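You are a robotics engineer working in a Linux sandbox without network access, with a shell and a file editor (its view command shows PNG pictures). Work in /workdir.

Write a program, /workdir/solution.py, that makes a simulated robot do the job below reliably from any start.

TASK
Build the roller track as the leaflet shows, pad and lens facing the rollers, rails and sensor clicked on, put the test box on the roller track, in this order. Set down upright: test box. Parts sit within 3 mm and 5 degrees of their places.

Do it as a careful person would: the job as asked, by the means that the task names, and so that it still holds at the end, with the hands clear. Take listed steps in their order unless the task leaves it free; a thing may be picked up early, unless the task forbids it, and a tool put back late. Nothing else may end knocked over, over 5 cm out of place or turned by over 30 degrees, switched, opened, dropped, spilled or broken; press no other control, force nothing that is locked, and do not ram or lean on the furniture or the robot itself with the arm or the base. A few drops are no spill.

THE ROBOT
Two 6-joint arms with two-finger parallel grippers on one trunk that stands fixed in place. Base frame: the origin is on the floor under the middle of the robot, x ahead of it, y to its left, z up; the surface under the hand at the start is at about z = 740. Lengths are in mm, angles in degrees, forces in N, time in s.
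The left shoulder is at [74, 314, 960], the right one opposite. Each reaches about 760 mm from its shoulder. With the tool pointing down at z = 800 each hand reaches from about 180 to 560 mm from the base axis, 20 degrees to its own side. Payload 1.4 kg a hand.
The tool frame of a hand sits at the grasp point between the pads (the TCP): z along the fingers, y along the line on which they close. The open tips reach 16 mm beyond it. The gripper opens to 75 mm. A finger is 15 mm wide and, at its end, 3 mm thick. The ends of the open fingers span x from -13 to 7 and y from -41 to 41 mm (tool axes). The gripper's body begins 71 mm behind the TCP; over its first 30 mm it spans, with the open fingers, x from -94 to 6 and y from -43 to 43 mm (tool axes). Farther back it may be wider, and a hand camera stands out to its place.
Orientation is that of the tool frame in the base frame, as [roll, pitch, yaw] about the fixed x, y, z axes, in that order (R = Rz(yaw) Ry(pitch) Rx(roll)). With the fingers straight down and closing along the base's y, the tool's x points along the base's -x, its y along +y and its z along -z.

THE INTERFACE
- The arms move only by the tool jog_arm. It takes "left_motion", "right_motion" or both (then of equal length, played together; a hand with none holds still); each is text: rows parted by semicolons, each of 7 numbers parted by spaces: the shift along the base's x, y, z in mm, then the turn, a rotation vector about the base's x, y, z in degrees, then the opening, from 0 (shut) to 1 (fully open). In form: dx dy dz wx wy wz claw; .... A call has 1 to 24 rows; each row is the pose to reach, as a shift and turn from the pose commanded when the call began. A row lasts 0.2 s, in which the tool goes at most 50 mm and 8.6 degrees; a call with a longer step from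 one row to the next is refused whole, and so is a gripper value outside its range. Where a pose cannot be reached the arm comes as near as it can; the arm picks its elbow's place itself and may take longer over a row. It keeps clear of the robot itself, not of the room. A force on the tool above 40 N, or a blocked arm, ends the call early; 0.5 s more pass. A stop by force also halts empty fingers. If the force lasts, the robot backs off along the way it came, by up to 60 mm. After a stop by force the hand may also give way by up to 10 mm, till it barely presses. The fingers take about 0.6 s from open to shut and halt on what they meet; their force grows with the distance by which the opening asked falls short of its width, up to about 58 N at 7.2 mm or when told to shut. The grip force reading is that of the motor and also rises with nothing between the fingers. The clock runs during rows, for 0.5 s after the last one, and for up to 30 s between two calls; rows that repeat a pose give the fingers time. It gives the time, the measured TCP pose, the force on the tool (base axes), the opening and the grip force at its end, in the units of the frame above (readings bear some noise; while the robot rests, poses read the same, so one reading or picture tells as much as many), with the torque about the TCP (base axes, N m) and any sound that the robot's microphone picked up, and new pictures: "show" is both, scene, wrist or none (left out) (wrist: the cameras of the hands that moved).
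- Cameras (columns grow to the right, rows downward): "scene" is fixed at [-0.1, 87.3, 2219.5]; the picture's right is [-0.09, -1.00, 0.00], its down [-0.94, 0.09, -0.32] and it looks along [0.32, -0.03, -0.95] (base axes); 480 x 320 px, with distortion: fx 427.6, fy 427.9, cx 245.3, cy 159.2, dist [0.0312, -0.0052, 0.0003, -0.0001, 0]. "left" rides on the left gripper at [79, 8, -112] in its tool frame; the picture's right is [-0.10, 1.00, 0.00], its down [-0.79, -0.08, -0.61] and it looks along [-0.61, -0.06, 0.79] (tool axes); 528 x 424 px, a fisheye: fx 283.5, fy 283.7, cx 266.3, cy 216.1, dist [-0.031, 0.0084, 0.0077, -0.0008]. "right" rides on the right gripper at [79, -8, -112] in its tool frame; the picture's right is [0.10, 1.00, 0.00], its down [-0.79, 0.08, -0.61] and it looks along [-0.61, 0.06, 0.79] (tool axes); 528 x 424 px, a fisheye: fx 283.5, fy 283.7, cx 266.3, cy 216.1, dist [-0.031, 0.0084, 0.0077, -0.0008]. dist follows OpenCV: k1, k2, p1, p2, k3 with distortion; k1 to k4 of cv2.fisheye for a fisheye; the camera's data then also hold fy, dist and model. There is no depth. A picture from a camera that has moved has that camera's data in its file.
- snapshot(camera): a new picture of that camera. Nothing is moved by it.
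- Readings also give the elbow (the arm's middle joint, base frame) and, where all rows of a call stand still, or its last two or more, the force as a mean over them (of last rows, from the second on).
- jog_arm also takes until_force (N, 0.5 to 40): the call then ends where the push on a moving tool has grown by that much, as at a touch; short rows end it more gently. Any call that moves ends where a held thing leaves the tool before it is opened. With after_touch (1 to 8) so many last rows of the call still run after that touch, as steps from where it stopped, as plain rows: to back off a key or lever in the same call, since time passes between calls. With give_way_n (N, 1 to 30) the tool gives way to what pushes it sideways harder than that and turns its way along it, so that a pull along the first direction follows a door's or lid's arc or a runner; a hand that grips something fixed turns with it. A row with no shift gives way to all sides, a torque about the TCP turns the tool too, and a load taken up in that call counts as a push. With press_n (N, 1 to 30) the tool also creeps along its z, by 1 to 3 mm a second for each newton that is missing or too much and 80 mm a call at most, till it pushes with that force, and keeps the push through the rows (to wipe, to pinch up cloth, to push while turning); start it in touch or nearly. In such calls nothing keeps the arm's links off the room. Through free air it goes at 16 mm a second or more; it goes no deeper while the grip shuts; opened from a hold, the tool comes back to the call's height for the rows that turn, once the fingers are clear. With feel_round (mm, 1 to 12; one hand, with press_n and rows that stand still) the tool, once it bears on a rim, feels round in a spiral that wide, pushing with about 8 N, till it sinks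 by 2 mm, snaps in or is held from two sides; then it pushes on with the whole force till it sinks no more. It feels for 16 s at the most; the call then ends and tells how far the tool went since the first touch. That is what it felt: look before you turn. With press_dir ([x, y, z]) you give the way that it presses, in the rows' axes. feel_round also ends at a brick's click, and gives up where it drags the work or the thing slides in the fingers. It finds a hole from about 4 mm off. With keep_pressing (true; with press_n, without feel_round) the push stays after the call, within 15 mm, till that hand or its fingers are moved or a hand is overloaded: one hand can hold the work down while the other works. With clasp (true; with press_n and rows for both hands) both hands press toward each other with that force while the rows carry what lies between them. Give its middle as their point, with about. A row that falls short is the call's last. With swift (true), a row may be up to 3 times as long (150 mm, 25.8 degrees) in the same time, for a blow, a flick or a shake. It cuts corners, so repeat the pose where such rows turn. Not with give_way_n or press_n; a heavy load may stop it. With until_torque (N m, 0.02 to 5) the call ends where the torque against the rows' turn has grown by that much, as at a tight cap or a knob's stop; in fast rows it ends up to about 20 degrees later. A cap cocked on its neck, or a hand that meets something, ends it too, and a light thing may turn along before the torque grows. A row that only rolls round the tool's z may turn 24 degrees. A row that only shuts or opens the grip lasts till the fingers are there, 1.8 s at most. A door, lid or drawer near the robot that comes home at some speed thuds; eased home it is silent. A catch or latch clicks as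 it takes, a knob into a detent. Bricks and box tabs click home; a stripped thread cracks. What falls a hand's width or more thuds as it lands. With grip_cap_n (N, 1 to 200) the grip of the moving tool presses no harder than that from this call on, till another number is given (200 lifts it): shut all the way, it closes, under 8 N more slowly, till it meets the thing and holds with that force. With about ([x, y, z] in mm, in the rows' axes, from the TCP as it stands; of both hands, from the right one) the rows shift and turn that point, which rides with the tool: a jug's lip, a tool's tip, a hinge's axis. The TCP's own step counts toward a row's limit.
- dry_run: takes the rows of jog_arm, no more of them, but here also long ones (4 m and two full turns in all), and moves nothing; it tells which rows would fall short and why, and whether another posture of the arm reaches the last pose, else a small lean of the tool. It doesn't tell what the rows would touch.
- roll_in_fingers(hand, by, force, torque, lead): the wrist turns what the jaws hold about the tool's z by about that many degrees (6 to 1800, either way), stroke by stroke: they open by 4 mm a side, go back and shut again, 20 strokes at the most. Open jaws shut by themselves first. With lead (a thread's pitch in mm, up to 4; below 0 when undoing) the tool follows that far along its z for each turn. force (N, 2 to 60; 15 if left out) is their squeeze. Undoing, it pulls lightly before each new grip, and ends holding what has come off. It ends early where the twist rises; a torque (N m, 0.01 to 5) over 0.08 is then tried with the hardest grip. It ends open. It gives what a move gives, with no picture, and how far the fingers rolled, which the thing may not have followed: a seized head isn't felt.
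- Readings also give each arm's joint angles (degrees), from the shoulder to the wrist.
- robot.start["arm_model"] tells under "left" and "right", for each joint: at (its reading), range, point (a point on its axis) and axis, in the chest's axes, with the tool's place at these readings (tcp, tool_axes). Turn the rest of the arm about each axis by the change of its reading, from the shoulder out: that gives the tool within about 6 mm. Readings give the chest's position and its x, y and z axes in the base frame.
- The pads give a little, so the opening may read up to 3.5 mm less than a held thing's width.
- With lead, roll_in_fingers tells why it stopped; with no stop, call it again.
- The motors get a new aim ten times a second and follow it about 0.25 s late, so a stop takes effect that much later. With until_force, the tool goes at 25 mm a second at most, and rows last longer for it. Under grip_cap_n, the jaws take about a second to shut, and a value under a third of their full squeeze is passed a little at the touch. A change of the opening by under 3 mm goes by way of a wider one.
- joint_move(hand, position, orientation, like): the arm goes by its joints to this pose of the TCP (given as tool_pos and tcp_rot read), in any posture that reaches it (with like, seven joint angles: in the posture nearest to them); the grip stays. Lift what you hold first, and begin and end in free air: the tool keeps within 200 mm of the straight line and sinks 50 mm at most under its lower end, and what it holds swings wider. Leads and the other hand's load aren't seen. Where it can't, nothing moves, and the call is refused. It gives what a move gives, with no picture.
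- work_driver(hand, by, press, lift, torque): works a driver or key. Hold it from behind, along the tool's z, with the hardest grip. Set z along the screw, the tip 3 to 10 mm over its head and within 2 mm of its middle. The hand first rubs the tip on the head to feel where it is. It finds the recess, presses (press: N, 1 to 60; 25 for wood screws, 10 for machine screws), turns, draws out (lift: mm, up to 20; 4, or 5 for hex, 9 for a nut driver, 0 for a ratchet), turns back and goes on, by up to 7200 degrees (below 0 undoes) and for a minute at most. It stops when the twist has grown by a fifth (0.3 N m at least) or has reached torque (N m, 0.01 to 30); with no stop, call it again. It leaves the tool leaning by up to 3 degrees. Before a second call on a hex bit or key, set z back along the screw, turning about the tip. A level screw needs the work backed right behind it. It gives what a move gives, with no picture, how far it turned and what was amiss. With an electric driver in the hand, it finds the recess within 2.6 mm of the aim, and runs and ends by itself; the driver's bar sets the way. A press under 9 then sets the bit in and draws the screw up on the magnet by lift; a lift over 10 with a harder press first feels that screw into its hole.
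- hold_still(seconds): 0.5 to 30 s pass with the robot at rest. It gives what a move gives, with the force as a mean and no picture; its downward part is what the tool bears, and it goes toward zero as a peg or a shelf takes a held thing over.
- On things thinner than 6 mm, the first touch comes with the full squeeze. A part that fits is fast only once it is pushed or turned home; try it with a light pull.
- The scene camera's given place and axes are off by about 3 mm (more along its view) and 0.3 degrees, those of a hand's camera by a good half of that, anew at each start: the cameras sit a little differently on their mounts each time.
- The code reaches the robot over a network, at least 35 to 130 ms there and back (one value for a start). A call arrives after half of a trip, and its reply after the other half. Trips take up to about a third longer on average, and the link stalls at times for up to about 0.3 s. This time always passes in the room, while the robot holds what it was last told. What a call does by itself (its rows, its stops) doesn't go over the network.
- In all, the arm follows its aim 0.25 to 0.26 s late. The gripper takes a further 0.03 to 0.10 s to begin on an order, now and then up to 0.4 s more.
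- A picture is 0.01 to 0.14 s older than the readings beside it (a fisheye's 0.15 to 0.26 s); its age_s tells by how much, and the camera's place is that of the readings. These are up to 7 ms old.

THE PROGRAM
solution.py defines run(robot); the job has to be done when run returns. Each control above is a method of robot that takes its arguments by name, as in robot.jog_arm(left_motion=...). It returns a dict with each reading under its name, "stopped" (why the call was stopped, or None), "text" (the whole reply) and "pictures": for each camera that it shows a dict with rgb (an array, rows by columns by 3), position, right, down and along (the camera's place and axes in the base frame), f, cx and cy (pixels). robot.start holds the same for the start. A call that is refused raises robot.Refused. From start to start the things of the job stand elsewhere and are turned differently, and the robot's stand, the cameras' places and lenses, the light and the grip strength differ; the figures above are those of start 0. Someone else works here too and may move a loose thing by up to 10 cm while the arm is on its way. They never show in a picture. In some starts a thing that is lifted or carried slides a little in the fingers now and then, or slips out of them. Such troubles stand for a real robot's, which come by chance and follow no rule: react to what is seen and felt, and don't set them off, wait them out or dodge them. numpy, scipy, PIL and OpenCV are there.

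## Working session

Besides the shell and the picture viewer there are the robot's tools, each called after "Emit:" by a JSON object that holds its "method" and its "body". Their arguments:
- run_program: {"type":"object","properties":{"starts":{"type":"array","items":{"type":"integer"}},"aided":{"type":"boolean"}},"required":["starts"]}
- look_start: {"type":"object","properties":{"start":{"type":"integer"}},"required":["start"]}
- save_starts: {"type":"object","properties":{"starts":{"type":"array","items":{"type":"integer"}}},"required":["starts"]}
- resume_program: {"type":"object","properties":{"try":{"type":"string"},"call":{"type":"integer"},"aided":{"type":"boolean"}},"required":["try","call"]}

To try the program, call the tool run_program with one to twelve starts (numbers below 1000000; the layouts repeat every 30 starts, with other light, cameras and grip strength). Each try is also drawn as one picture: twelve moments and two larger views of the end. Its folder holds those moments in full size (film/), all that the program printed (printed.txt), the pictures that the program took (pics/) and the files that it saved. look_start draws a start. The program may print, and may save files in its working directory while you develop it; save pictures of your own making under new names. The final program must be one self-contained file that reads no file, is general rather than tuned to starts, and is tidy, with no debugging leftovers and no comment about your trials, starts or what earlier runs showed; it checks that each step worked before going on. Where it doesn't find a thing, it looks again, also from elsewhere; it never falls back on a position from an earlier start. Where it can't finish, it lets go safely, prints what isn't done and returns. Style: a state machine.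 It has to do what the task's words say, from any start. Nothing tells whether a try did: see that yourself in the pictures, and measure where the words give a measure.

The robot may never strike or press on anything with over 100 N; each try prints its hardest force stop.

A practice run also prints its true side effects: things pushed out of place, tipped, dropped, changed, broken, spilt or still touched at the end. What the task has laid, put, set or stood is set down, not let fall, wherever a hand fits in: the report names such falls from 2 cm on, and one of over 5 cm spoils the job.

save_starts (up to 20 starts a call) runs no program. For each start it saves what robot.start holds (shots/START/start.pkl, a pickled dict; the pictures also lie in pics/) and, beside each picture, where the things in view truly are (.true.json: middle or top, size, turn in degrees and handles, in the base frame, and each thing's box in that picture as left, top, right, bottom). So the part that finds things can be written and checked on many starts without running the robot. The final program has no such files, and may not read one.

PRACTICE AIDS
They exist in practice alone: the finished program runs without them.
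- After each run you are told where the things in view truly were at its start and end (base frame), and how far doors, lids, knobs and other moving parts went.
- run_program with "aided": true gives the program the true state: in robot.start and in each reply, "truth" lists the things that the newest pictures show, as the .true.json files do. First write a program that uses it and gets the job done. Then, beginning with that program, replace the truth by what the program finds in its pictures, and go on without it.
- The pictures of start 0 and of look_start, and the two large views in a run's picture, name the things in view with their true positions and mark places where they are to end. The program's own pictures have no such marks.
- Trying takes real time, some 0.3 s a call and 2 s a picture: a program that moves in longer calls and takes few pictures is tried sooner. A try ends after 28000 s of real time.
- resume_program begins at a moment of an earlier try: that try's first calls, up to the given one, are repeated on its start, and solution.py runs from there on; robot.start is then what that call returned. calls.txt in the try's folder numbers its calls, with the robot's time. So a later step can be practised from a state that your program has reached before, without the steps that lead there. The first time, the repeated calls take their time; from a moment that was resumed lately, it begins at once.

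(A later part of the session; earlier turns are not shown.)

```bash
cd /workdir/dev && cat src/p7*
```

```text
# ---------------------------------------------------------------------------------------------
# Moving about and seeing from the hand
# ---------------------------------------------------------------------------------------------

CAMERA_TURNS = grid([0], [0], [-8, 0, 8], span(6, 0.6), span(6, 0.6), span(3, 1.5))
FIRST_CAMERA_TURNS = grid([0], [0], span(16, 16), span(11, 0.6), span(11, 0.6), span(9, 1.5))
TABLE_SHIFTS = grid(span(20, 2.5), span(20, 2.5), span(8, 4), [0], [0], span(9, 3))
SEAT_SHIFTS = grid(span(10, 2), span(10, 2), span(14, 2), [0], [0], [0])
AIR_SHIFTS = grid(span(20, 2.5), span(20, 2.5), span(20, 2.5), [0], [0], span(4, 4))
SLIDES = grid(span(14, 2), span(1.5, 1.5), span(12, 2), [0], span(14, 2), [0])


class Worker:
    """The two arms and the map.

    arm is the one at work. held is the pose in its tool of the part that it holds, gripped that pose as it was when
    the fingers shut or the part last slid. giver is the arm that holds a part out for the other to take.
    """

    def __init__(self, robot):
        self.robot, self.site = robot, Site()
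        self.arms = {hand: Arm(robot, hand, self.site.sightings[hand]) for hand in SIDE}
        self.arm, self.move, self.held, self.gripped = self.arms['right'], None, None, None
        self.giver = None

    def load(self):
        return None if self.held is None else self.move.thing

    def travel(self, T, pace=1.0):
        arm, balls = self.arm, gripper_balls(round(max(self.arm.opening, self.arm.claw * FULL_OPENING)))
        if self.load():
            load = part_balls(self.load().kind)
            balls = np.vstack([balls, np.c_[carry(self.held, load[:, :3]), load[:, 3] + 8]])
        arm.follow(route(arm.hand, arm.aim, arm.aim_for(T), balls, self.site.obstacles(self.load())), pace)

    def park(self, hand):
        self.arm = self.arms[hand]
        if not self.arm.parked:
            self.travel(parking(hand, np.array(self.robot.start['pictures']['scene']['position'])))
            self.arm.parked = True

    def take_turn(self, hand):
        if not self.giver:
            self.park(OTHER[hand])
        self.arm = self.arms[hand]

    def look_at(self, point, distance, **wishes):
        hand, T = viewpoint(self.site, point, distance, **wishes)
        self.take_turn(hand)
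        self.site.shunned[hand].append(T)       # it stays on the list only if the arm does not get there
        self.travel(T)
        self.site.shunned[hand].pop()
        if self.arm.claw < 1:
            self.arm.set_opening(FULL_OPENING)
        return self.arm.look()

    def look_over(self, thing, distance, rays, faces=()):
        """Looks at a part or one of its faces from another side than along the rays, and adds the new ray to them."""
        kind, R, middle = thing.kind, thing.T[:3, :3], thing.T[:3, 3]
        if thing.fallen:
            view = self.look_at(middle, distance + kind.half.max(), unlike=rays, length=R @ (kind.length * kind.half),
                                faces=[R @ face for face in faces])
        else:
            view = self.look_at(middle + (0, 0, kind.half[2]), distance, unlike=rays)
        rays.append(self.arm.ray())
        return view

    def hiders(self, view, but=()):
        """The shapes that may hide something else in a view, with their poses in the camera's axes."""
        return [(thing.kind.shape, inv(self.arm.mount) @ self.held if thing is self.load() else inv(view.T) @ thing.T)
                for thing in self.site.things if thing not in but]

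    def surroundings(self, view, thing):
        return self.hiders(view, [thing]) + [(FRAME, inv(view.T) @ self.site.frame)]

    def fix_on_frame(self, view, wide=True):
        """Finds the camera's true pose from the frame and what is built into it."""
        site = self.site
        shape, inside = site.model(site.frame, self.load())
        stored = [thing for thing in site.things if thing is not self.load() and site.rests_in(site.cradle, thing)]
        expected, others = inv(view.T) @ site.frame, self.hiders(view, inside + stored)
        turns = CAMERA_TURNS if self.arm.sightings.places else FIRST_CAMERA_TURNS
        starts = [expected] + (search(view, shape, expected, np.eye(4), turns, others) if wide else [])
        fit = best_fit(view, shape, starts, expected, inv(self.arm.mount), (6, 6, 6, 2, 2, 2), others)
        if not fit.good(0.5, 80):
            if wide:
                raise Trouble('the frame is not seen')
            return self.fix_on_frame(view)
        self.arm.anchor(view, site.frame @ inv(fit.M))

    def fit_standing(self, view, shape, guesses, others):
        """The fit of a shape that stands on the table near one of the guesses."""
        fits = []
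        for T in guesses:
            expected, about = inv(view.T) @ T, inv(view.T) @ pose(T[:3, 3])
            starts = [expected] + search(view, shape, expected, about, TABLE_SHIFTS, others, 1 + 2 // len(guesses))
            fits.append(best_fit(view, shape, starts, expected, about, (20, 20, 4, 1, 1, 10), others))
        return max(fits, key=lambda fit: fit.share)

    def find_cradle(self, view):
        site = self.site
        shape, inside = site.model(site.cradle, self.load())
        fit = self.fit_standing(view, shape, [site.cradle], self.hiders(view, inside))
        if not fit.good(0.55, 80):
            raise Trouble('the cradle is not where it was')
        T = levelled(view.T @ fit.M, site.cradle)
        self.arm.anchor(view, T @ inv(fit.M))
        for roller in inside:
            roller.T = T @ inv(site.cradle) @ roller.T
        site.cradle = T

    def find_by_colour(self, view, thing):
        return find_block(view.without(known_blocks(self.site, thing)), thing.kind, (thing.T[:2, 3], (120, 120)))

    def find_on_table(self, view, thing, wide):
        """Finds a loose part by its edges, and with wide also by its colour all around."""
        kind, others, guesses = thing.kind, self.surroundings(view, thing), [thing.T]
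        if wide and upright(thing.T):
            _, T = self.find_by_colour(view, thing)
            log('   colour', round(_, 2), difference(thing.T, T)[:2], round(yaw_of(T) - yaw_of(thing.T)))
            guesses += [T @ turn(z=angle) for angle in ((0, 22.5, 45, 67.5) if kind is SENSOR else (0,))]
        fit = self.fit_standing(view, kind.shape, guesses, others)
        if kind.front and wide and upright(thing.T):
            fit = self.tell_front(view, thing, levelled(view.T @ fit.M, thing.T), others)
        T = levelled(view.T @ fit.M, thing.T)
        seen = fit.good(0.55, 20) and colour_share(view, kind, view.T @ fit.M, others) > 0.45
        if not (seen and (wide or close(T, thing.T, 7, 4))):
            if wide:
                raise Trouble(f'the {kind.name} is not where it was')
            return self.find_on_table(view, thing, True)
        self.arm.anchor(view, T @ inv(fit.M))
        thing.T = facing_like(kind, T, thing.T)

    def tell_front(self, view, thing, T, others):
        """Of the fits that differ by whole sides of the part, the one that agrees with its mark."""
        kind = thing.kind
        poses = [T @ turn(z=angle) for angle in range(0, 360, 90 if kind is SENSOR else 180)]
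        fits = [self.fit_standing(view, kind.shape, [T], others) for T in poses]
        ratings = [fit.share + mark_rating(view, kind, view.T @ fit.M, others)
                   + 0.3 * (thing.sure and close(T, thing.T, 20, 20)) for T, fit in zip(poses, fits)]
        log('   facing', np.array2string(np.array(ratings), precision=2))
        thing.sure = np.diff(sorted(ratings))[-1] > 0.25
        return fits[np.argmax(ratings)]

    def find_fallen(self, view, thing):
        """Finds how a part that has slipped out has come to rest.

        Where the picture leaves a choice, it is level, faces as it did, and has toppled the way that it has moved.
        """
        kind, others, hunt, options = thing.kind, self.surroundings(view, thing), Hunt(self.site, view, thing), []
        for score, T in hunt.guesses():
            expected = inv(view.T) @ T
            fit = refine(view, kind.shape, expected, expected, expected, kind.stride / 3, others, (3, 2, 1.2, 0.7))
            T = view.T @ fit.M
            colour = fit.good(0.5, 20) and colour_share(view, kind, T, others)
            if colour > 0.4:
                lack = max(hunt.unrest(rested(kind, T)[None])[0] - 3, 0)
                lean = T[:3, 2] @ (thing.T[:3, 2] + np.tanh((T - thing.T)[:3, 3] * (1, 1, 0) / 20) / 2)
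                likely = 0.1 * level(T) + 0.02 * lean - 0.06 * (T[2, 2] < -0.9 and upright(thing.T)) - lack / 50
                options.append((fit.share + colour + (score + mark_rating(view, kind, T, others)) / 2 + likely, fit.M))
                log('   lie', T[:3, 2], T[:3, 3], '%.2f %.2f %.2f %.1f = %.2f' % (colour, fit.share, mark_rating(view, kind, T, others), lack, options[-1][0])) if 'ALL' in globals() else None
        if not options:
            raise Trouble(f'the {kind.name} is not where it fell')
        best, M = max(options, key=lambda option: option[0])
        thing.T = rested(kind, view.T @ M)
        self.arm.anchor(view, thing.T @ inv(M))
        axes = [0, 2] if kind.front and upright(thing.T) else [2]
        rivals = [rating for rating, other in options if (other * M)[:3, axes].sum(0).min() < 0.5]
        thing.sure = not kind.marks or max(rivals, default=0) < best - 0.15
        thing.fallen = not thing.sure
        log('   lie', thing.T[:3, 2], thing.T[:3, 3], '%.2f %.2f' % (best, max(rivals, default=0)))

    def find_offered(self, view, thing):
        """Finds the camera's true pose from the part that the other hand holds out."""
        view.cover_gripper(inv(self.giver.true()) @ view.T, self.giver.opening)
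        shape, expected = thing.kind.shape, inv(view.T) @ thing.T
        starts = [expected] + search(view, shape, expected, expected, AIR_SHIFTS)
        fit = best_fit(view, shape, starts, expected, expected, (12, 12, 12, 3, 3, 3))
        if not (fit.good(0.55, 30) and colour_share(view, thing.kind, view.T @ fit.M) > 0.45):
            raise Trouble(f'the {thing.kind.name} is not seen in the other hand')
        self.arm.anchor(view, thing.T @ inv(fit.M))

    def find_in_holder(self, view, thing, holder):
        """Finds a part in or on the frame or the cradle; the camera's pose is known."""
        kind, (shape, inside) = thing.kind, self.site.model(holder, thing)
        others = self.hiders(view, inside + [thing]) + [(shape, inv(view.T) @ holder)]
        expected = inv(view.T) @ thing.T
        starts = [expected] + search(view, kind.shape, expected, expected, SEAT_SHIFTS, others, 2)
        lengthwise = 1 if kind is STOP and not view.looks_down_on(thing.T) else 4
        spread = (3, lengthwise, 3, 2, 2, 12 if kind is SENSOR else 2) if level(thing.T) else kind.stride / 3
        fit = best_fit(view, kind.shape, starts, expected, expected, spread, others, trust=0.2)
        T = view.T @ fit.M
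        if not (fit.good(0.35 if kind is ROLLER else 0.5, 15) and colour_share(view, kind, T, others) > 0.4
                or kind is ROLLER and fit.good(0.62, 60)):
            raise Trouble(f'the {kind.name} is not where it should be')
        slot = min(self.site.slots(holder), key=lambda slot: norm(slot[:3, 3] - T[:3, 3]))
        off = carry(inv(slot) @ T, kind.feet)
        sunk = kind.round and np.abs(off[:, ::2]).max() < 7
        thing.T = pose(carry(slot, (0, off[:, 1].mean(), 0)), thing.T[:3, :3]) if sunk else T

    def find(self, view, thing, wide=True):
        """Brings the pose of a part up to date."""
        site = self.site
        if self.giver:
            self.find_offered(view, thing)
        elif thing.fallen:
            with suppress(Trouble):
                self.fix_on_frame(view)
            self.find_fallen(view, thing)
        elif site.rests_in(site.cradle, thing):
            self.find_cradle(view)
            self.find_in_holder(view, thing, site.cradle)
        elif site.over_frame(thing) and not site.on_table(thing):
            self.fix_on_frame(view, wide)
            self.find_in_holder(view, thing, site.frame)
        elif site.over_frame(thing, 80) and thing.sure and self.hidden(view, thing):
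            self.fix_on_frame(view, wide)
        else:
            if site.over_frame(thing, 80):
                with suppress(Trouble):
                    self.fix_on_frame(view, wide)
            if level(thing.T) and site.on_table(thing):
                self.find_on_table(view, thing, wide)
            else:
                self.find_in_holder(view, thing, site.frame)

    def hidden(self, view, thing):
        return shown(view, inv(view.T) @ thing.T, thing.kind.skin, self.surroundings(view, thing))[1].mean() < 0.22

    def neighbours_moved(self, view):
        """Follows the other loose parts near the hand, which someone may have shifted: whether any was."""
        site, moved = self.site, False
        for thing in site.things:
            near = norm(thing.T[:2, 3] - view.T[:2, 3]) < 330
            if near and thing is not self.move.thing and site.on_table(thing) and upright(thing.T):
                score, T = self.find_by_colour(view, thing)
                far = norm(T[:2, 3] - thing.T[:2, 3]) > 25 * (1 + thing.shifts)
                if far and score > 0.45 and colour_share(view, thing.kind, thing.T) < 0.3:
                    log('   MOVED', thing.kind.name, thing.T[:2, 3], T[:2, 3], round(score, 2))
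                    thing.T, thing.sure, moved = T, not thing.kind.front, True
                    thing.shifts += 1
        return moved

    def find_in_hand(self, view, wide):
        """Brings held up to date. Without wide, a part that is too hidden is taken to sit as before."""
        kind, about = self.move.thing.kind, inv(self.arm.mount)
        expected = about @ self.gripped
        others = [(self.site.model(self.site.frame, self.move.thing)[0], inv(view.T) @ self.site.frame)]
        firm = best_fit(view, kind.shape, [about @ self.held], expected, about, (1.8, 1, 1.8, 0.5, 1.4, 0.5), others)
        starts = [firm.M] + search(view, kind.shape, expected, about, SLIDES, others, 2 if wide else 1)
        slid = best_fit(view, kind.shape, starts, expected, about, (5, 1.5, 5, 0.5, 5, 0.5), others)
        better = slid.share > firm.share + 0.04 + 3.5 / (firm.count + 1)
        fit = slid if better and (slid.count > 0.7 * firm.count or not firm.good(0.45, 15)) else firm
        if wide and not fit.good(0.45, 15):
            fit = slid = best_fit(view, kind.shape, starts, expected, about, (6, 3, 6, 5, 6, 5), others)
        if fit.good(0.45, 15) and (kind is ROLLER or colour_share(view, kind, view.T @ fit.M, others) > 0.4):
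            self.held = self.arm.mount @ fit.M
            self.gripped = self.held if fit is slid else self.gripped
        elif wide:
            raise Trouble(f'the {kind.name} is not seen in the hand')

    def gripping(self, excess=3):
        return self.move.width - 5.5 < self.arm.opening < self.move.width + excess

    def check_grip(self, excess=3):
        if not self.gripping(excess):
            raise Trouble(f'the grip is {self.arm.opening:.1f} mm wide, not {self.move.width:.0f}')
```

```bash
cd /workdir/dev && cat src/p8*
```

```text
# ---------------------------------------------------------------------------------------------
# The job
# ---------------------------------------------------------------------------------------------

HOVER = 5.0
PATIENCE = 25
LOOKOUTS = [(-220, 0), (-100, -330), (-100, 330), (-40, 0), (100, -200), (100, 200),
            (-220, -250), (-220, 250), (-140, -500), (-140, 500)]     # where the hands seek, from the table's middle


class Job(Worker):
    """The state machine: each state is a method that gives the next one.

    The whole:      survey -> choose (-> inspect) -> one move -> choose ... -> review
    One move:       approach -> grasp -> bring -> align -> seating -> release (-> press_home) -> verify -> judge
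    Seating:        push_home, or find_pins or find_post -> click_home, or set_down for a part that is put by
    A fallen part:  grasp -> offer -> reach_over -> approach -> grasp -> take_over -> bring, or approach -> drag
    On trouble:     recover -> bring, look_again or survey; in the end let_go -> finish
    """

    def __init__(self, robot):
        super().__init__(robot)
        self.troubles = self.attempts = 0
        self.sought = self.landing = self.given = None

    def run(self):
        state = self.survey
        while state and self.troubles < PATIENCE + 8:
            try:
                state = state()
            except Exception as trouble:    # besides Trouble: a refused call, or a sum that fails on an odd picture
                log(traceback.format_exc()) if type(trouble) is not Trouble else None
                print(f'{state.__name__}: {trouble}')
                self.troubles += 1
                state = self.recover if self.troubles < PATIENCE + 5 else self.let_go
        undone = [kind.name for kind, seats in leaflet_steps() for seat in seats if not self.site.filled(seat)]
        print('Not done: ' + ', '.join(undone) if undone else 'The track is built and the test box is on it.')

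    def scene(self):
        for hand in SIDE:
            self.park(hand)
        return View(self.robot.snapshot(camera='scene')['pictures']['scene'])

    def survey(self):
        """Maps all that is not built in; what the scene camera does not show is sought with the hands."""
        site, view, before = self.site, self.scene(), self.site.things
        site.things, site.cradle = [t for t in before if t.seat is not None or site.rests_in(site.frame, t)], None
        take_stock(site, view)
        middle = np.array([500, 0]) if site.frame is None else site.work_area()[0]
        places = list(middle + LOOKOUTS)
        if site.cradle is not None and any(kind.round for kind in site.missing()):
            places.insert(0, site.cradle[:2, 3])
        for x, y in places:
            if site.missing():
                with suppress(Trouble):
                    take_stock(site, self.look_at(np.array([x, y, TABLE]), 380))
        if site.frame is None:
            print('The frame is not found.')
            return self.finish
        for hand, arm in self.arms.items():
            if not arm.sightings.places:
                self.fix_on_frame(self.look_at(site.frame[:3, 3], 320, hands=[hand]))
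        return self.choose

    def choose(self):
        site = self.site
        if self.giver:
            return self.reach_over
        kind, seats = site.open_step()
        loose = [thing for thing in site.things if thing.seat is None]
        if kind is None:
            return self.review
        if self.troubles >= PATIENCE or not any(thing.kind is kind for thing in loose):
            return self.finish
        if not all(thing.sure for thing in loose):
            return self.inspect
        self.move, self.attempts = self.plan(kind, seats, loose), 0
        if self.move is None:
            print(f'There is no way to place the {kind.name}.')
            return self.finish
        self.sought = self.move.thing
        return self.approach

    def plan(self, kind, seats, loose):
        """What has toppled is stood up first; then what is in the way is put by; then the step itself is done."""
        site = self.site
        for thing in loose:
            move = thing.kind.falls and not upright(thing.T) and plan_rescue(site, thing)
            if move:
                return move
        rails_begin = kind is RAIL and len(seats) == STOCK[RAIL]
        for thing in (thing for thing in loose if thing.kind is not kind):
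            if site.in_the_way(thing):
                return plan_move(site, [thing]) or plan_dragging(site, thing)
            move = rails_begin and gets_hemmed_in(site, thing) and plan_move(site, [thing])
            if move:
                return move
        things = [thing for thing in loose if thing.kind is kind]
        if kind.round:
            return plan_move(site, things, max(seats, key=lambda s: norm((site.frame @ s - things[0].T)[:2, 3])))
        things = [thing for thing in things if site.over_frame(thing) and not site.on_table(thing)] or things
        return plan_move(site, things, seats[0]) or plan_dragging(site, things[0])

    def inspect(self):
        """Looks at a part from close by, to tell its front from its back, or how it has fallen."""
        thing, rays = next(thing for thing in self.site.things if not thing.sure), []
        self.sought = thing
        while not thing.sure:
            if len(rays) == 4:
                raise Trouble(f'the front of the {thing.kind.name} is not seen')
            self.find(self.look_over(thing, 190, rays, thing.kind.marked_faces), thing)
            if len(rays) == 4 and thing.fallen:
                thing.sure, thing.fallen = True, False
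        return self.choose

    def approach(self):
        move = self.move
        self.take_turn(move.hand)
        self.arm.claw, self.arm.clicked = move.opening / FULL_OPENING, False
        planned = move.thing.T @ move.pick
        self.travel(backed(planned, LOOK_HEIGHT))
        view = self.arm.look()
        if not self.still_there(view, planned, True) or self.neighbours_moved(view):
            return self.replan
        return self.grasp if move.width else self.drag

    def replan(self):
        """The planned grasp does not suit after all. That counts as a small trouble, so it cannot go on for ever."""
        self.troubles += 0.2
        return self.choose

    def still_there(self, view, planned, wide):
        """Finds the part that is to be picked up: whether the planned grasp still fits it."""
        self.find(view, self.move.thing, wide)
        return self.move.thing.sure and close(planned, self.move.thing.T @ self.move.pick, 14, 6)

    def grasp(self):
        arm, move, thing = self.arm, self.move, self.move.thing
        planned = thing.T @ move.pick
        if not arm.reaches(planned):
            self.site.shunned[arm.hand].append(planned)
            return self.replan
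        tips = carry(planned, grid([-7, 7], [-move.opening / 2, move.opening / 2], [16]))
        clearance = carry(thing.T, thing.kind.skin)[:, 2].max() + 9 - tips[:, 2].min()
        for _ in range(4):
            arm.move(backed(thing.T @ move.pick, clearance))
            if not self.still_there(arm.look(), planned, False):
                arm.move(backed(arm.true(), 40))
                return self.replan
            off = untwist(inv(backed(thing.T @ move.pick, clearance)) @ arm.true())
            log('   hover', off)
            if abs(off[1]) < 0.18 * (move.opening - move.width) and norm(off[:3]) < 5 and norm(off[3:]) < 2.5:
                break
        for attempt in range(4):
            arm.move(thing.T @ move.pick, step=12)
            log('   down', untwist(inv(thing.T @ move.pick) @ arm.true()))
            if close(thing.T @ move.pick, arm.true(), 3 + attempt, 6):
                break
        else:
            raise Trouble('the fingers are held up above the part')
        off = untwist(inv(thing.T @ move.pick) @ arm.true()) * (1, 0, 1, 0, 1, 0)
        arm.set_opening(0, grip_cap_n=thing.kind.squeeze)
        self.check_grip(3 + 25 * abs(planned[2, 1]))    # a part gripped askew may come square only as it is lifted
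        self.held = self.gripped = inv(move.grasp @ twist(off))
        if self.giver:
            return self.take_over
        arm.move((backed if self.site.on_table(thing) else raised)(arm.true(), LOOK_HEIGHT), step=20)
        self.check_grip()
        return self.offer if move.in_the_air() else self.bring

    def drag(self):
        """Draws a part that cannot be gripped out into the open, with the shut fingertips pressed on its top."""
        arm, move, thing = self.arm, self.move, self.move.thing
        way = (move.rest - thing.T)[:3, 3]
        self.troubles += 1
        arm.set_opening(0, grip_cap_n=10)
        for _ in range(2):
            arm.move(raised(thing.T @ move.pick, 25), 12)
            self.find(arm.look(), thing, False)
        tools = pose(np.outer(np.linspace(0, 1, int(norm(way) / 8) + 2), way)) @ thing.T @ move.pick
        aims = np.array([arm.loaded(arm.aim_for(tool, friction=0), 8) for tool in tools])
        with suppress(Trouble):
            arm.aim_at(aims[0], 6)
            arm.play(aims)
        thing.T = pose((arm.true() - tools[0])[:3, 3] * (1, 1, 0)) @ thing.T
        thing.doubt()
        arm.move(raised(arm.true(), LOOK_HEIGHT), 15)
        return self.choose

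    def offer(self):
        """Holds out a part that had toppled."""
        arm = self.arm
        self.travel(self.tool_for(0), 0.8)
        view = arm.look()
        self.check_grip()
        self.find_in_hand(view, True)
        self.move.thing.T = arm.true() @ self.held
        self.site.waiting = arm_solids(arm.hand, arm.true(), arm.opening)
        self.giver, self.given, self.held, self.arm = arm, (self.move, self.held), None, self.arms[OTHER[arm.hand]]
        return self.reach_over

    def reach_over(self):
        giver, (move, held) = self.giver, self.given
        self.attempts += 1
        if self.attempts <= 3 and self.troubles < PATIENCE:
            self.move = plan_taking(self.site, move.thing, move.thing.T, giver.hand, giver.true(), move.opening)[0]
            if self.move:
                return self.approach
        self.park(OTHER[giver.hand])
        self.site.shunned[giver.hand].append(move.place @ move.grasp)
        self.arm, self.move, self.held, self.gripped, self.giver, self.site.waiting = giver, move, held, held, None, []
        raise Trouble(f'the other hand cannot take the {move.thing.kind.name}')

    def take_over(self):
        """Both hands hold the part: the giver lets go and clears away."""
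        taker, giver, held = self.arm, self.giver, self.held
        self.giver, self.held, self.site.waiting = None, None, arm_solids(taker.hand, taker.true(), taker.opening)
        try:
            giver.set_opening(self.given[0].opening)
            giver.move(backed(giver.true(), LOOK_HEIGHT), step=20)
            self.park(giver.hand)
        finally:
            self.arm, self.held, self.site.waiting = taker, held, []
            self.move = plan_ending(self.site, self.move, held) or self.move
        return self.bring

    def bring(self):
        """Carries the part to its place. If it has slid in the fingers, the end of the move is planned anew."""
        move = self.move
        self.travel(self.tool_for(move.thing.kind.entry + 35), 0.8)
        self.check_grip()
        self.measure(wide=True)
        if close(inv(move.grasp), self.held, 6, 4) and strain(move.hand, self.arm.reading_for(self.tool_for(0))) < 60:
            return self.align
        self.move = plan_ending(self.site, move, self.held, move.seat) or move
        return self.align if close(self.move.place, move.place, 20, 15) else self.bring

    def measure(self, wide=False):
        """Looks at the held part and at what it is to go into; gives its feet's offsets from their places."""
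        site, move, view = self.site, self.move, self.arm.look()
        self.check_grip()
        self.find_in_hand(view, wide)
        if move.seat is not None or site.rests_in(site.frame, Thing(move.thing.kind, move.rest)):
            self.fix_on_frame(view, wide)
        elif move.thing.kind.round:
            before = inv(site.cradle)
            self.find_cradle(view)
            move.place, move.rest = site.cradle @ before @ move.place, site.cradle @ before @ move.rest
        part, feet = self.arm.true() @ self.held, move.thing.kind.feet
        off = (carry(part, feet) - carry(move.place, feet)) @ move.rest[:3, :3]
        log('   feet', *off, 'turn', difference(move.place, part)[3:] @ move.rest[:3, :3])
        return off

    def tool_for(self, height):
        """The pose of the tool that has the held part at a height over its place."""
        return raised(self.move.place, height) @ inv(self.held)

    def steer(self, shift=(0, 0)):
        """Brings the held part just over its seat, or by a shift beside it, and notes the aim that lands it there."""
        arm, move, kind = self.arm, self.move, self.move.thing.kind
        aside = pose(move.rest[:3, :2] @ shift)
        for attempt in range(6):
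            arm.move(aside @ self.tool_for(kind.entry + HOVER), 12)
            off = np.abs(self.measure() - (*shift, kind.entry + HOVER)).max(0)
            if (off < np.array([*kind.aim, 4]) * (1 + 0.15 * attempt)).all():
                break
        if off.max() > 7:
            raise Trouble(f'the {kind.name} does not come over its seat')
        self.landing = raised(arm.aim_for(aside @ self.tool_for(0), friction=kind is not RAIL), kind.entry) @ self.held
        arm.clicked = False

    def align(self):
        kind = self.move.thing.kind
        if self.move.seat is None and not kind.round:
            return self.set_down
        self.steer()
        return self.find_pins if kind is RAIL else self.find_post if kind is SENSOR else self.push_home

    def rub(self, rows, size, depths, forces):
        """Wiggles the part about the pose landing, with the depth and the push going from one value to another."""
        kind = self.move.thing.kind
        k, fraction = np.arange(rows), np.linspace(0, 1, rows)
        waves = np.c_[np.sin(3 * np.pi * fraction if kind.click else 1.4 * k), np.sin(1.4 * k), np.sin(0.85 * k)]
        waves = np.vstack([waves * size * kind.wiggle, np.zeros((2, 3))])
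        depth, force = (np.interp(np.r_[fraction, 1, 1], (0, 0.8), values) for values in (depths, forces))
        shifts = np.c_[waves[:, :2], -depth] @ self.move.rest[:3, :3].T
        aims = displaced(self.landing, np.c_[shifts, waves[:, 2:] * (0, 0, 1)]) @ inv(self.held)
        with suppress(Trouble):     # a blocked arm only ends the push; the look that follows tells how it went
            self.arm.play(np.array([self.arm.loaded(aim, push) for aim, push in zip(aims, force)]))

    def correct_landing(self, x=1, y=1, yaw=1):
        """Takes the error that the arm is seen to make out of landing, along the chosen axes of the seat."""
        R, error = self.move.rest[:3, :3], difference(self.arm.true() @ self.held, self.move.place)
        self.landing = displaced(self.landing, np.r_[R @ (error[:3] @ R * (x, y, 0)), 0, 0, yaw * error[5]])

    def ease_off(self, height):
        self.arm.aim_at(raised(self.landing, height) @ inv(self.held))

    def push_home(self):
        """Lowers a part that does not click into its seat. Once its slots guide it, it only has to sit right across."""
        kind, depth = self.move.thing.kind, 0
        for attempt in range(5):
            self.rub(8, 1, (depth, kind.entry), (0, 4 if kind.round else 2))
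            off = self.measure()
            height, astray = off[:, 2].max(), norm(off[:, :2].mean(0) * kind.play)
            guided = height < max(kind.entry / 2, 5)
            if guided and (attempt == 4 or height < 5 + 2 * attempt and astray < 1.3 + 0.2 * attempt):
                return self.release
            self.correct_landing(*(kind.play + (kind is BOX,) if guided else ()))
            depth = kind.entry - 8 if guided else -HOVER
            self.ease_off(-depth)
        raise Trouble(f'the {kind.name} does not go home')

    def find_pins(self):
        """Rubs a rail over its pins with a light push till it drops onto them."""
        move, entry, depth = self.move, self.move.thing.kind.entry, 0
        for _ in range(5):
            self.rub(22, 1, (depth, depth), (1, 3.5))
            off = self.measure()
            self.correct_landing()
            if off[:, 2].min() < entry - 4 and np.abs(off[:, :2]).max() > 5:
                raise Trouble('the rail is beside its pins')
            if self.arm.clicked or off[:, 2].max() < entry - 4.5:
                return self.click_home if close(move.place, move.rest, 5, 2) else self.release
            depth = max(entry - off[:, 2].mean(), 1) if off[:, 2].min() < entry - 3 else 0
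            self.ease_off(-depth or HOVER)
        raise Trouble('the rail does not find its pins')

    def find_post(self):
        """Lowers the sensor onto its post. Where it stays on top, it is tried a little to one side."""
        arm, move = self.arm, self.move
        across = np.cross((move.place @ move.grasp)[:3, 1], (0, 0, 1)) @ move.rest[:3, :2]
        for shift in (1.8, -1.8, 0, 3.3, -3.3, 0):
            arm.aim_at(raised(self.landing, -SENSOR.entry - 1) @ inv(self.held), 4)
            off = self.measure()
            if arm.clicked or off[0, 2] < 5.5 and norm(off[0, :2]) < 5:
                return self.click_home
            arm.move(raised(arm.true(), SENSOR.entry + HOVER + 2 - off[0, 2]), 8)
            self.steer(shift * across)
        raise Trouble('the sensor does not find its post')

    def click_home(self):
        entry = self.move.thing.kind.entry
        for force in (5, 8, 12):
            if not self.arm.clicked:
                self.rub(8, 0.3, (entry, entry), (force - 4, force))
        return self.release

    def set_down(self):
        """Stands a part on the table."""
        self.arm.move(self.tool_for(12), 12)
        self.arm.aim_at(self.arm.loaded(self.arm.aim_for(self.tool_for(-2)), 3), 6)
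        return self.release

    def release(self):
        arm, move = self.arm, self.move
        arm.aim_at(raised(arm.aim_for(arm.true()), -3))
        if not upright(move.thing.T):
            move.thing.doubt()
        move.thing.T, self.held = move.rest, None
        arm.set_opening(move.opening)
        arm.move(backed(arm.true(), LOOK_HEIGHT), step=20)
        return self.press_home if move.seat is not None and move.thing.kind.click and not arm.clicked else self.verify

    def press_home(self):
        """Presses with the shut fingertips on a part that is on its pins but has not clicked."""
        arm, move = self.arm, self.move
        top = carry(move.rest, (move.grasp[0, 3], 0, move.thing.kind.half[2]))
        tool = pose(top, (move.place @ move.grasp)[:3, :3]) @ inv(SHUT_TIPS)
        arm.set_opening(0, grip_cap_n=10)
        for _ in range(2):
            arm.move(raised(tool, 22), 12)
            self.fix_on_frame(arm.look())
        aim = arm.aim_for(tool)
        for force in (4, 8, 12, 16, 20, 24):
            if not arm.clicked:
                with suppress(Trouble):
                    arm.aim_at(arm.loaded(aim, force), 6)
                log('   press', force, difference(tool, arm.true()))
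        arm.aim_at(aim)
        arm.move(raised(tool, 30))
        arm.claw = move.opening / FULL_OPENING
        arm.move(backed(move.place @ move.grasp, LOOK_HEIGHT))
        return self.verify

    def verify(self):
        """Looks at the part that was let go. One that is not in its place stays loose and is picked up again."""
        thing, view = self.move.thing, self.arm.look()
        if self.move.seat is not None and any(thing.kind.play) and not view.looks_down_on(thing.T):
            view = self.look_over(thing, 190, [])
        self.find(view, thing)
        return self.judge

    def judge(self):
        move, thing, kind = self.move, self.move.thing, self.move.thing.kind
        off = untwist(inv(move.rest) @ thing.T)
        height = np.abs(carry(thing.T, kind.feet) - carry(move.rest, kind.feet))[:, 2].max()
        log('seated', off)
        if move.seat is None:
            return self.choose
        placed = (height < 4 and abs(off[5]) < 4 and norm(off[:2]) < 4.5
                  and norm(off[:2] * kind.play) < 2.0 + 0.3 * thing.misses)
        askew = kind is SENSOR and abs(off[5]) > 3.4 + 0.2 * thing.misses     # it stays as it was when it clicked
        if (self.arms[move.hand].clicked and not askew) if kind.click else placed:
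            shift = np.zeros(3) if kind.click else move.rest[:3, :2] @ off[:2]
            thing.seat, thing.T = move.seat, pose(shift) @ self.site.frame @ move.seat
        else:
            print(f'The {kind.name} is not in its place.')
            thing.misses += 1
            self.troubles += 1
            if placed and kind is RAIL and RAIL in self.site.dropped:
                thing.T = thing.T @ turn(x=180)     # upside down, a rail looks the same but does not click
        return self.choose

    def recover(self):
        arm = self.arm
        if self.load() and self.gripping():
            self.attempts += 1
            arm.move(raised(arm.true(), 45 * (arm.true()[2, 3] < TABLE + 170)), 8)
            if self.move.in_the_air():
                self.move.place = self.move.rest = self.move.start.T @ self.move.pick @ inv(self.move.grasp)
            elif self.attempts % 3 == 0 or self.troubles >= PATIENCE:
                self.move.thing.misses += 1
                self.site.shunned[arm.hand].append(self.move.place @ self.move.grasp)
                self.move = plan_ending(self.site, self.move, self.held) or self.move
            return self.bring
        if self.move and self.move.hand == arm.hand and not arm.parked:
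            self.site.shunned[arm.hand].append(self.move.thing.T @ self.move.pick)
            self.lose_load()
            with suppress(Trouble):
                arm.set_opening(max(self.move.opening, arm.opening))
                arm.move(backed(arm.true(), 50 * (arm.true()[2, 3] < TABLE + 130)))
        if self.giver:
            return self.reach_over
        return self.finish if self.troubles >= PATIENCE else self.look_again if self.sought else self.survey

    def lose_load(self):
        thing, held, self.held = self.load(), self.held, None
        if thing and thing.kind.falls:
            thing.T = self.arm.true() @ held
            thing.T[2, 3] = min(thing.T[2, 3], TABLE + thing.kind.half[2] + PLATE_TOP * self.site.over_frame(thing))
            thing.doubt()
            self.site.dropped.add(thing.kind)

    def look_again(self):
        """Seeks the part in hand at its last place from other sides, before all is mapped anew."""
        thing, rays, self.sought = self.sought, [self.arm.ray()], None
        for distance in (230, 280, 230):
            view = self.look_over(thing, distance, rays)
            try:
                self.find(view, thing)
            except Trouble:
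                if len(rays) > 2:
                    thing.doubt()
                continue
            arrived = self.move and self.move.thing is thing and close(self.move.rest, thing.T, 25, 25)
            return self.judge if arrived else self.choose
        self.site.things.remove(thing)
        return self.survey

    def review(self):
        """With the hands clear, checks in the scene picture that the coloured parts are still in their places."""
        view = self.scene()
        seen, _ = fit_on_table(view, self.site.model(self.site.frame)[0], [self.site.frame])
        view.T = self.site.frame @ inv(seen) @ view.T
        for thing in self.site.things:
            if thing.kind is not ROLLER and colour_share(view, thing.kind, thing.T, self.hiders(view, [thing])) < 0.2:
                thing.seat, self.sought = None, thing
                raise Trouble(f'the {thing.kind.name} has left its place')

    def let_go(self):
        """The last resort: lowers what is held till it touches something, and opens."""
        arm = self.arm
        if self.load():
            lowest = carry(arm.true() @ self.held, self.load().kind.skin)[:, 2].min()
            with suppress(Trouble):
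                arm.aim_at(raised(arm.aim, TABLE - lowest - 10), 5, until_force=10)
            self.held = None
            arm.set_opening(self.move.opening)
            arm.move(backed(arm.true(), LOOK_HEIGHT))
        return self.finish

    def finish(self):
        for hand in SIDE:
            self.park(hand)


def run(robot):
    Job(robot).run()
```

```bash
cd /workdir; ls -d */ | head -30; ls -d */*044* */*045* */*046* */*047* 2>/dev/null | head -30; d=$(ls -d */044_start312); sed -n 18,32p $d/calls.txt | cut -c1-400; cat $d/printed.txt | head -40; cat dev/build.sh; cat dev/hooks.py
```

```text
__pycache__/
dev/
pics/
runs/
shots/
start0/
runs/020_start30044
runs/022_start30044
runs/030_start30044
runs/031_start30044
runs/032_start30044
runs/044_start311
runs/044_start312
runs/044_start313
runs/044_start314
runs/044_start315
runs/044_start316
runs/044_start317
runs/044_start318
runs/044_start319
runs/045_start312
runs/046_start312
18 41.7 s jog_arm
19 42.9 s hold_still
20 44.0 s hold_still
21 45.1 s hold_still
22 45.3 s snapshot
23 50.2 s jog_arm
24 51.1 s jog_arm
25 52.3 s jog_arm
26 57.8 s jog_arm
27 61.1 s jog_arm
28 62.3 s hold_still
29 62.5 s snapshot
30 66.8 s jog_arm
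31 72.2 s jog_arm
32 74.3 s jog_arm
approach: the right arm stopped: stopped in row 13 (right hand): the arm was blocked (hand on something outside); the commanded pose is now the measured one
grasp: the fingers are held up above the part
grasp: the fingers are held up above the part
grasp: the fingers are held up above the part
grasp: the fingers are held up above the part
grasp: the fingers are held up above the part
grasp: the fingers are held up above the part
grasp: the fingers are held up above the part
grasp: the fingers are held up above the part
grasp: the fingers are held up above the part
grasp: the fingers are held up above the part
grasp: the fingers are held up above the part
Not done: brake roller, guide rail, guide rail, end stop, photo sensor, test box
#!/bin/bash
# build.sh [extra dev files...]; 'final' builds without hooks
cd /workdir/dev
if [ "$1" = final ]; then cat src/p*.py | grep -v '^ *log(' > ../solution.py; else cat src/p*.py hooks.py "$@" > ../solution.py; fi
python3 -m py_compile ../solution.py && wc -l ../solution.py


# ======================= development hooks (not in the final program) =======================
import pickle, time, traceback, os, json
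np.set_printoptions(precision=1, suppress=True, linewidth=220)
_LOG = open('log.txt', 'w') if os.path.basename(os.path.dirname(os.getcwd())) == 'runs' else open(os.devnull, 'w')
_S = dict(clock=0, call=0, pics=[], fits=[], t0=time.time(), sight=[], truth=None)
def log(*a):
    print('%5.0f %4.0fs c%d p%d' % (_S['clock'], time.time() - _S['t0'], _S['call'], len(_S['pics']) - 1), *a, file=_LOG, flush=True)
_print = print
def print(*a, **k):
    if 'file' in k: return _print(*a, **k)
    log('PRINT', *a); _S['np'] = _S.get('np', 0) + 1
    if _S['np'] < 7 or str(a[0]).startswith(('Not done', 'The track is')): _print(str(a[0])[:110], **k)
class _Spy:
    def __init__(s, r): s._r = r; s.start = r.start; s.Refused = r.Refused
    def __getattr__(s, n):
        f = getattr(s._r, n)
        def g(**k):
            r = f(**k); _S['call'] += 1; _S['clock'] = r.get('clock', _S['clock'])
            if 'truth' in r:
                _S['truth'] = r['truth']
            if n == 'snapshot': _S['pics'].append(dict(cam=k['camera'], pic=r['pictures'][k['camera']], fits=[], truth=r.get('truth'), step=_S.get('state')))
            extra = [l for l in r['text'].split('\n') if not l.startswith(('left', 'right', 'chest', 'clock', 'stops so', 'stopped in')) and n == 'jog_arm' or l.startswith('heard')]
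            _S['last'] = r
            if extra or r.get('stopped'): log('REPLY', r.get('stopped'), extra)
            return r
        return g
def _state():
    j = _S['job']; s = j.site; m = j.move
    return dict(frame=s.frame, cradle=s.cradle, leaflet=s.leaflet, things=[(t.kind.name, t.T, t.seat) for t in s.things], held=j.held, target=m and s.things.index(m.thing) if m and m.thing in s.things else None, place=m and m.place)
_init = Job.__init__
def _init2(self, robot): _S['job'] = self; _init(self, robot)
Job.__init__ = _init2
_look = Arm.look
def _look2(self):
    v = _look(self); _S['pics'][-1].update(free=np.packbits(v.free), grey=v.grey, T=v.T, read=self.read, aim=self.aim, opening=self.opening, mount=self.mount, state=_state()); return v
Arm.look = _look2
_anchor = Arm.anchor
def _anchor2(self, view, T):
    _S['pics'][-1].update(T0=view.T, T=T); _anchor(self, view, T)
Arm.anchor = _anchor2
_best = best_fit
def best_fit(view, shape, starts, expected, about, spread, others=(), **k):
    f = _best(view, shape, starts, expected, about, spread, others, **k)
    d = untwist(inv(about) @ f.M @ inv(expected) @ about)
    if _S['pics']:
        P, uv, n = visible_edges(view, shape, f.M, others)
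        w = soft_match(*edges_near(view, uv, n, 3), .7)[1] if len(P) else np.zeros(0)
        _S['pics'][-1]['fits'].append(dict(uv=uv.astype('f4'), w=w.astype('f4'), M=f.M, expected=expected))
    log('      fit n%d %.2f of %d' % (len(shape.points), f.share, f.count), d)
    return f
for _n in [n for n in 'drag offer reach_over take_over survey choose inspect approach grasp bring align find_pins click_home find_post let_go push_home set_down release recover finish verify press_home review put_by give_up look_again judge'.split() if hasattr(Job, n)]:
    def _w(f):
        def g(self):
            m = self.move; _S['state'] = f.__name__
            log('STATE', f.__name__, *((m.thing.kind.name, m.hand, 'seat' if m.seat is not None else 'via', m.thing.T[:3, 3], m.place[:3, 3], 'tool', (m.thing.T@m.pick)[:3, 2], (m.place@m.grasp)[:3, 2], 'grasp', m.grasp[:3, 3], m.grasp[:3, 2]) if f.__name__ == 'approach' else ()))
            return f(self)
        g.__name__ = f.__name__
        return g
    setattr(Job, _n, _w(getattr(Job, _n)))
_run = run
def run(robot):
    cv2.setNumThreads(1); _S['start'] = int(os.getcwd().split('start')[-1].split('_')[0]); _S['truth'] = robot.start.get('truth')
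    try: _run(_Spy(robot))
    except Exception: log('CRASH', traceback.format_exc()); _print('CRASH')
    log('END')
    pickle.dump(_S['pics'], open('pics.pkl', 'wb'))
```

```bash
cd /workdir/dev && cat src/p1*
```

```text
"""Builds the roller track of the leaflet and sets the test box on it.

The scene camera maps the table. Each part is then carried by a planned grasp; the hand camera fits
edge models of the part and of the frame, and the arm is steered by their difference.
Lengths are in mm, angles in degrees; poses are 4 x 4 matrices in the base frame.
"""
import copy
from contextlib import suppress
from dataclasses import dataclass
from functools import lru_cache
from itertools import product

import cv2
import numpy as np
from scipy import fft, ndimage
from scipy.spatial.transform import Rotation

TABLE = 740.0


class Trouble(Exception):
    """A step did not have the effect that it should have."""


# ---------------------------------------------------------------------------------------------
# Poses
# ---------------------------------------------------------------------------------------------

def rot(vector):
    vector = np.asarray(vector, float)
    return Rotation.from_rotvec(vector.reshape(-1, 3), degrees=True).as_matrix().reshape(vector.shape + (3,))


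def rvec(R):
    return Rotation.from_matrix(R).as_rotvec(degrees=True)


def pose(p=(0, 0, 0), R=np.eye(3)):
    p, R = np.asarray(p, float), np.asarray(R, float)
    T = np.zeros(np.broadcast_shapes(p.shape[:-1], R.shape[:-2]) + (4, 4))
    T[..., :3, :3], T[..., :3, 3], T[..., 3, 3] = R, p, 1
    return T


def turn(x=0, y=0, z=0):
    return pose(R=rot((x, y, z)))


def flat(x, y, yaw, z=TABLE):
    return pose((x, y, z), rot((0, 0, yaw)))


def yaw_of(T):
    return np.degrees(np.arctan2(-T[0, 1], T[1, 1]))


def upright(T):
    return T[2, 2] > 0.9


def level(T):
    """Whether one of the axes is vertical."""
    return np.abs(T[2, :3]).max() > 0.99


def raised(T, height):
    return pose((0, 0, height)) @ T


def inv(T):
    R = np.swapaxes(T[..., :3, :3], -1, -2)
    return pose(-(R @ T[..., :3, 3:])[..., 0], R)


def carry(T, points):
    """The points (n x 3) as moved by a pose, or by each of a stack of poses."""
    moved = np.asarray(points, float) @ np.swapaxes(T[..., :3, :3], -1, -2)
    return moved + (T[..., None, :3, 3] if T.ndim > 2 else T[:3, 3])


def twist(d):
    d = np.asarray(d, float)
    return pose(d[..., :3], rot(d[..., 3:]))


def untwist(T):
    return np.concatenate([T[..., :3, 3], rvec(T[..., :3, :3])], -1)


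def difference(A, B):
    """The shift and the rotation vector, in base axes, that lead from pose A to pose B."""
    return np.concatenate([B[..., :3, 3] - A[..., :3, 3],
                           rvec(B[..., :3, :3] @ np.swapaxes(A[..., :3, :3], -1, -2))], -1)


def displaced(T, d):
    """The inverse of difference: T shifted and turned about its own origin."""
    d = np.asarray(d, float)
    return pose(T[..., :3, 3] + d[..., :3], rot(d[..., 3:]) @ T[..., :3, :3])


def norm(v):
    return np.linalg.norm(v, axis=-1)


def close(A, B, distance, angle):
    d = difference(A, B)
    return norm(d[:3]) < distance and norm(d[3:]) < angle


def grid(*axes):
    return np.stack(np.meshgrid(*axes, indexing='ij'), -1).reshape(-1, len(axes)).astype(float)


def span(reach, step):
    count = int(reach / step)
    return np.arange(-count, count + 1) * step


# ---------------------------------------------------------------------------------------------
# Kinematics. A posture is (azimuth, wrist radius, wrist height, pitch, roll, spin).
# ---------------------------------------------------------------------------------------------

SIDE = {'left': 1, 'right': -1}
OTHER = {'left': 'right', 'right': 'left'}
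DOWN = np.diag([-1.0, 1.0, -1.0])
WRIST = np.array([44.0, 0.0, 166.3])
UPPER_ARM, FOREARM, FOREARM_BEND, WRIST_LINK = 264.0, 252.24, 13.76, 74.0
JOINT_LOW = np.array([-148, -88, FOREARM_BEND, -88, 2, -118])
JOINT_HIGH = np.array([173, 118, 175, 88, 178, 118])


def shoulder(hand):
    return np.array([60.0, 300.0 * SIDE[hand], 960.0])


def posture_of(hand, T):
    M = T[..., :3, :3] @ DOWN
    w = T[..., :3, 3] - T[..., :3, :3] @ WRIST - shoulder(hand)
    az = np.arctan2(w[..., 1], w[..., 0])
    c, s = np.cos(az)[..., None], np.sin(az)[..., None]
    ahead, across = c * M[..., 0, :] + s * M[..., 1, :], c * M[..., 1, :] - s * M[..., 0, :]
    return np.stack([np.degrees(az), np.hypot(w[..., 0], w[..., 1]), w[..., 2],
                     np.degrees(np.arctan2(ahead[..., 2], M[..., 2, 2])),
                     -np.degrees(np.arcsin(np.clip(across[..., 2], -1, 1))),
                     np.degrees(np.arctan2(across[..., 0], across[..., 1]))], -1)


def in_arm_plane(hand, u, radius, height):
    az = np.radians(u[..., 0])
    return shoulder(hand) + np.stack([radius * np.cos(az), radius * np.sin(az), height], -1)


def tool_of(hand, u):
    R = (rot(u[..., :1] * [0, 0, 1]) @ Rotation.from_euler('YXZ', u[..., 3:], degrees=True).as_matrix() @ DOWN)
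    return pose(in_arm_plane(hand, u, u[..., 1], u[..., 2]) + R @ WRIST, R)


def forearm_end(u):
    pitch = np.radians(u[..., 3])
    return u[..., 1] + WRIST_LINK * np.sin(pitch), u[..., 2] + WRIST_LINK * np.cos(pitch)


def joints_of(hand, u):
    """Joint angles of a posture; one that is out of reach gets an almost straight elbow."""
    radius, height = forearm_end(u)
    d = np.clip(np.hypot(radius - 20, height), 30, UPPER_ARM + FOREARM - 1)
    bend = np.degrees(np.arccos((d * d - UPPER_ARM ** 2 - FOREARM ** 2) / (2 * UPPER_ARM * FOREARM)))
    lean = np.degrees(np.arctan2(radius - 20, height)
                      - np.arccos((d * d + UPPER_ARM ** 2 - FOREARM ** 2) / (2 * d * UPPER_ARM)))
    elbow, s = bend + FOREARM_BEND, SIDE[hand]
    return np.stack([-s * u[..., 0], lean, elbow, u[..., 3] - lean - elbow + 180,
                     90 + s * u[..., 4], s * u[..., 5]], -1)


def room_in(q):
    """How far the joint that is nearest to its end is from it."""
    room = np.minimum(q - JOINT_LOW, JOINT_HIGH - q)
    room[..., 2] -= 15
    return room.min(-1)


def joint_room(hand, u):
    return room_in(joints_of(hand, u))


def within_limits(q):
    return np.clip(q, JOINT_LOW + 1, JOINT_HIGH - 1)


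def tool_at(hand, q):
    s, lean, fore = SIDE[hand], np.radians(q[..., 1]), np.radians(q[..., 1] + q[..., 2] - FOREARM_BEND)
    pitch = q[..., 1] + q[..., 2] + q[..., 3] - 180
    radius = 20 + UPPER_ARM * np.sin(lean) + FOREARM * np.sin(fore) - WRIST_LINK * np.sin(np.radians(pitch))
    height = UPPER_ARM * np.cos(lean) + FOREARM * np.cos(fore) - WRIST_LINK * np.cos(np.radians(pitch))
    return tool_of(hand, np.stack([-s * q[..., 0], radius, height, pitch, s * (q[..., 4] - 90), s * q[..., 5]], -1))


def joint_jacobian(hand, q):
    """Shift and turn of the tool for one degree of each joint."""
    return difference(tool_at(hand, q), tool_at(hand, q + 0.01 * np.eye(6))).T / 0.01
```

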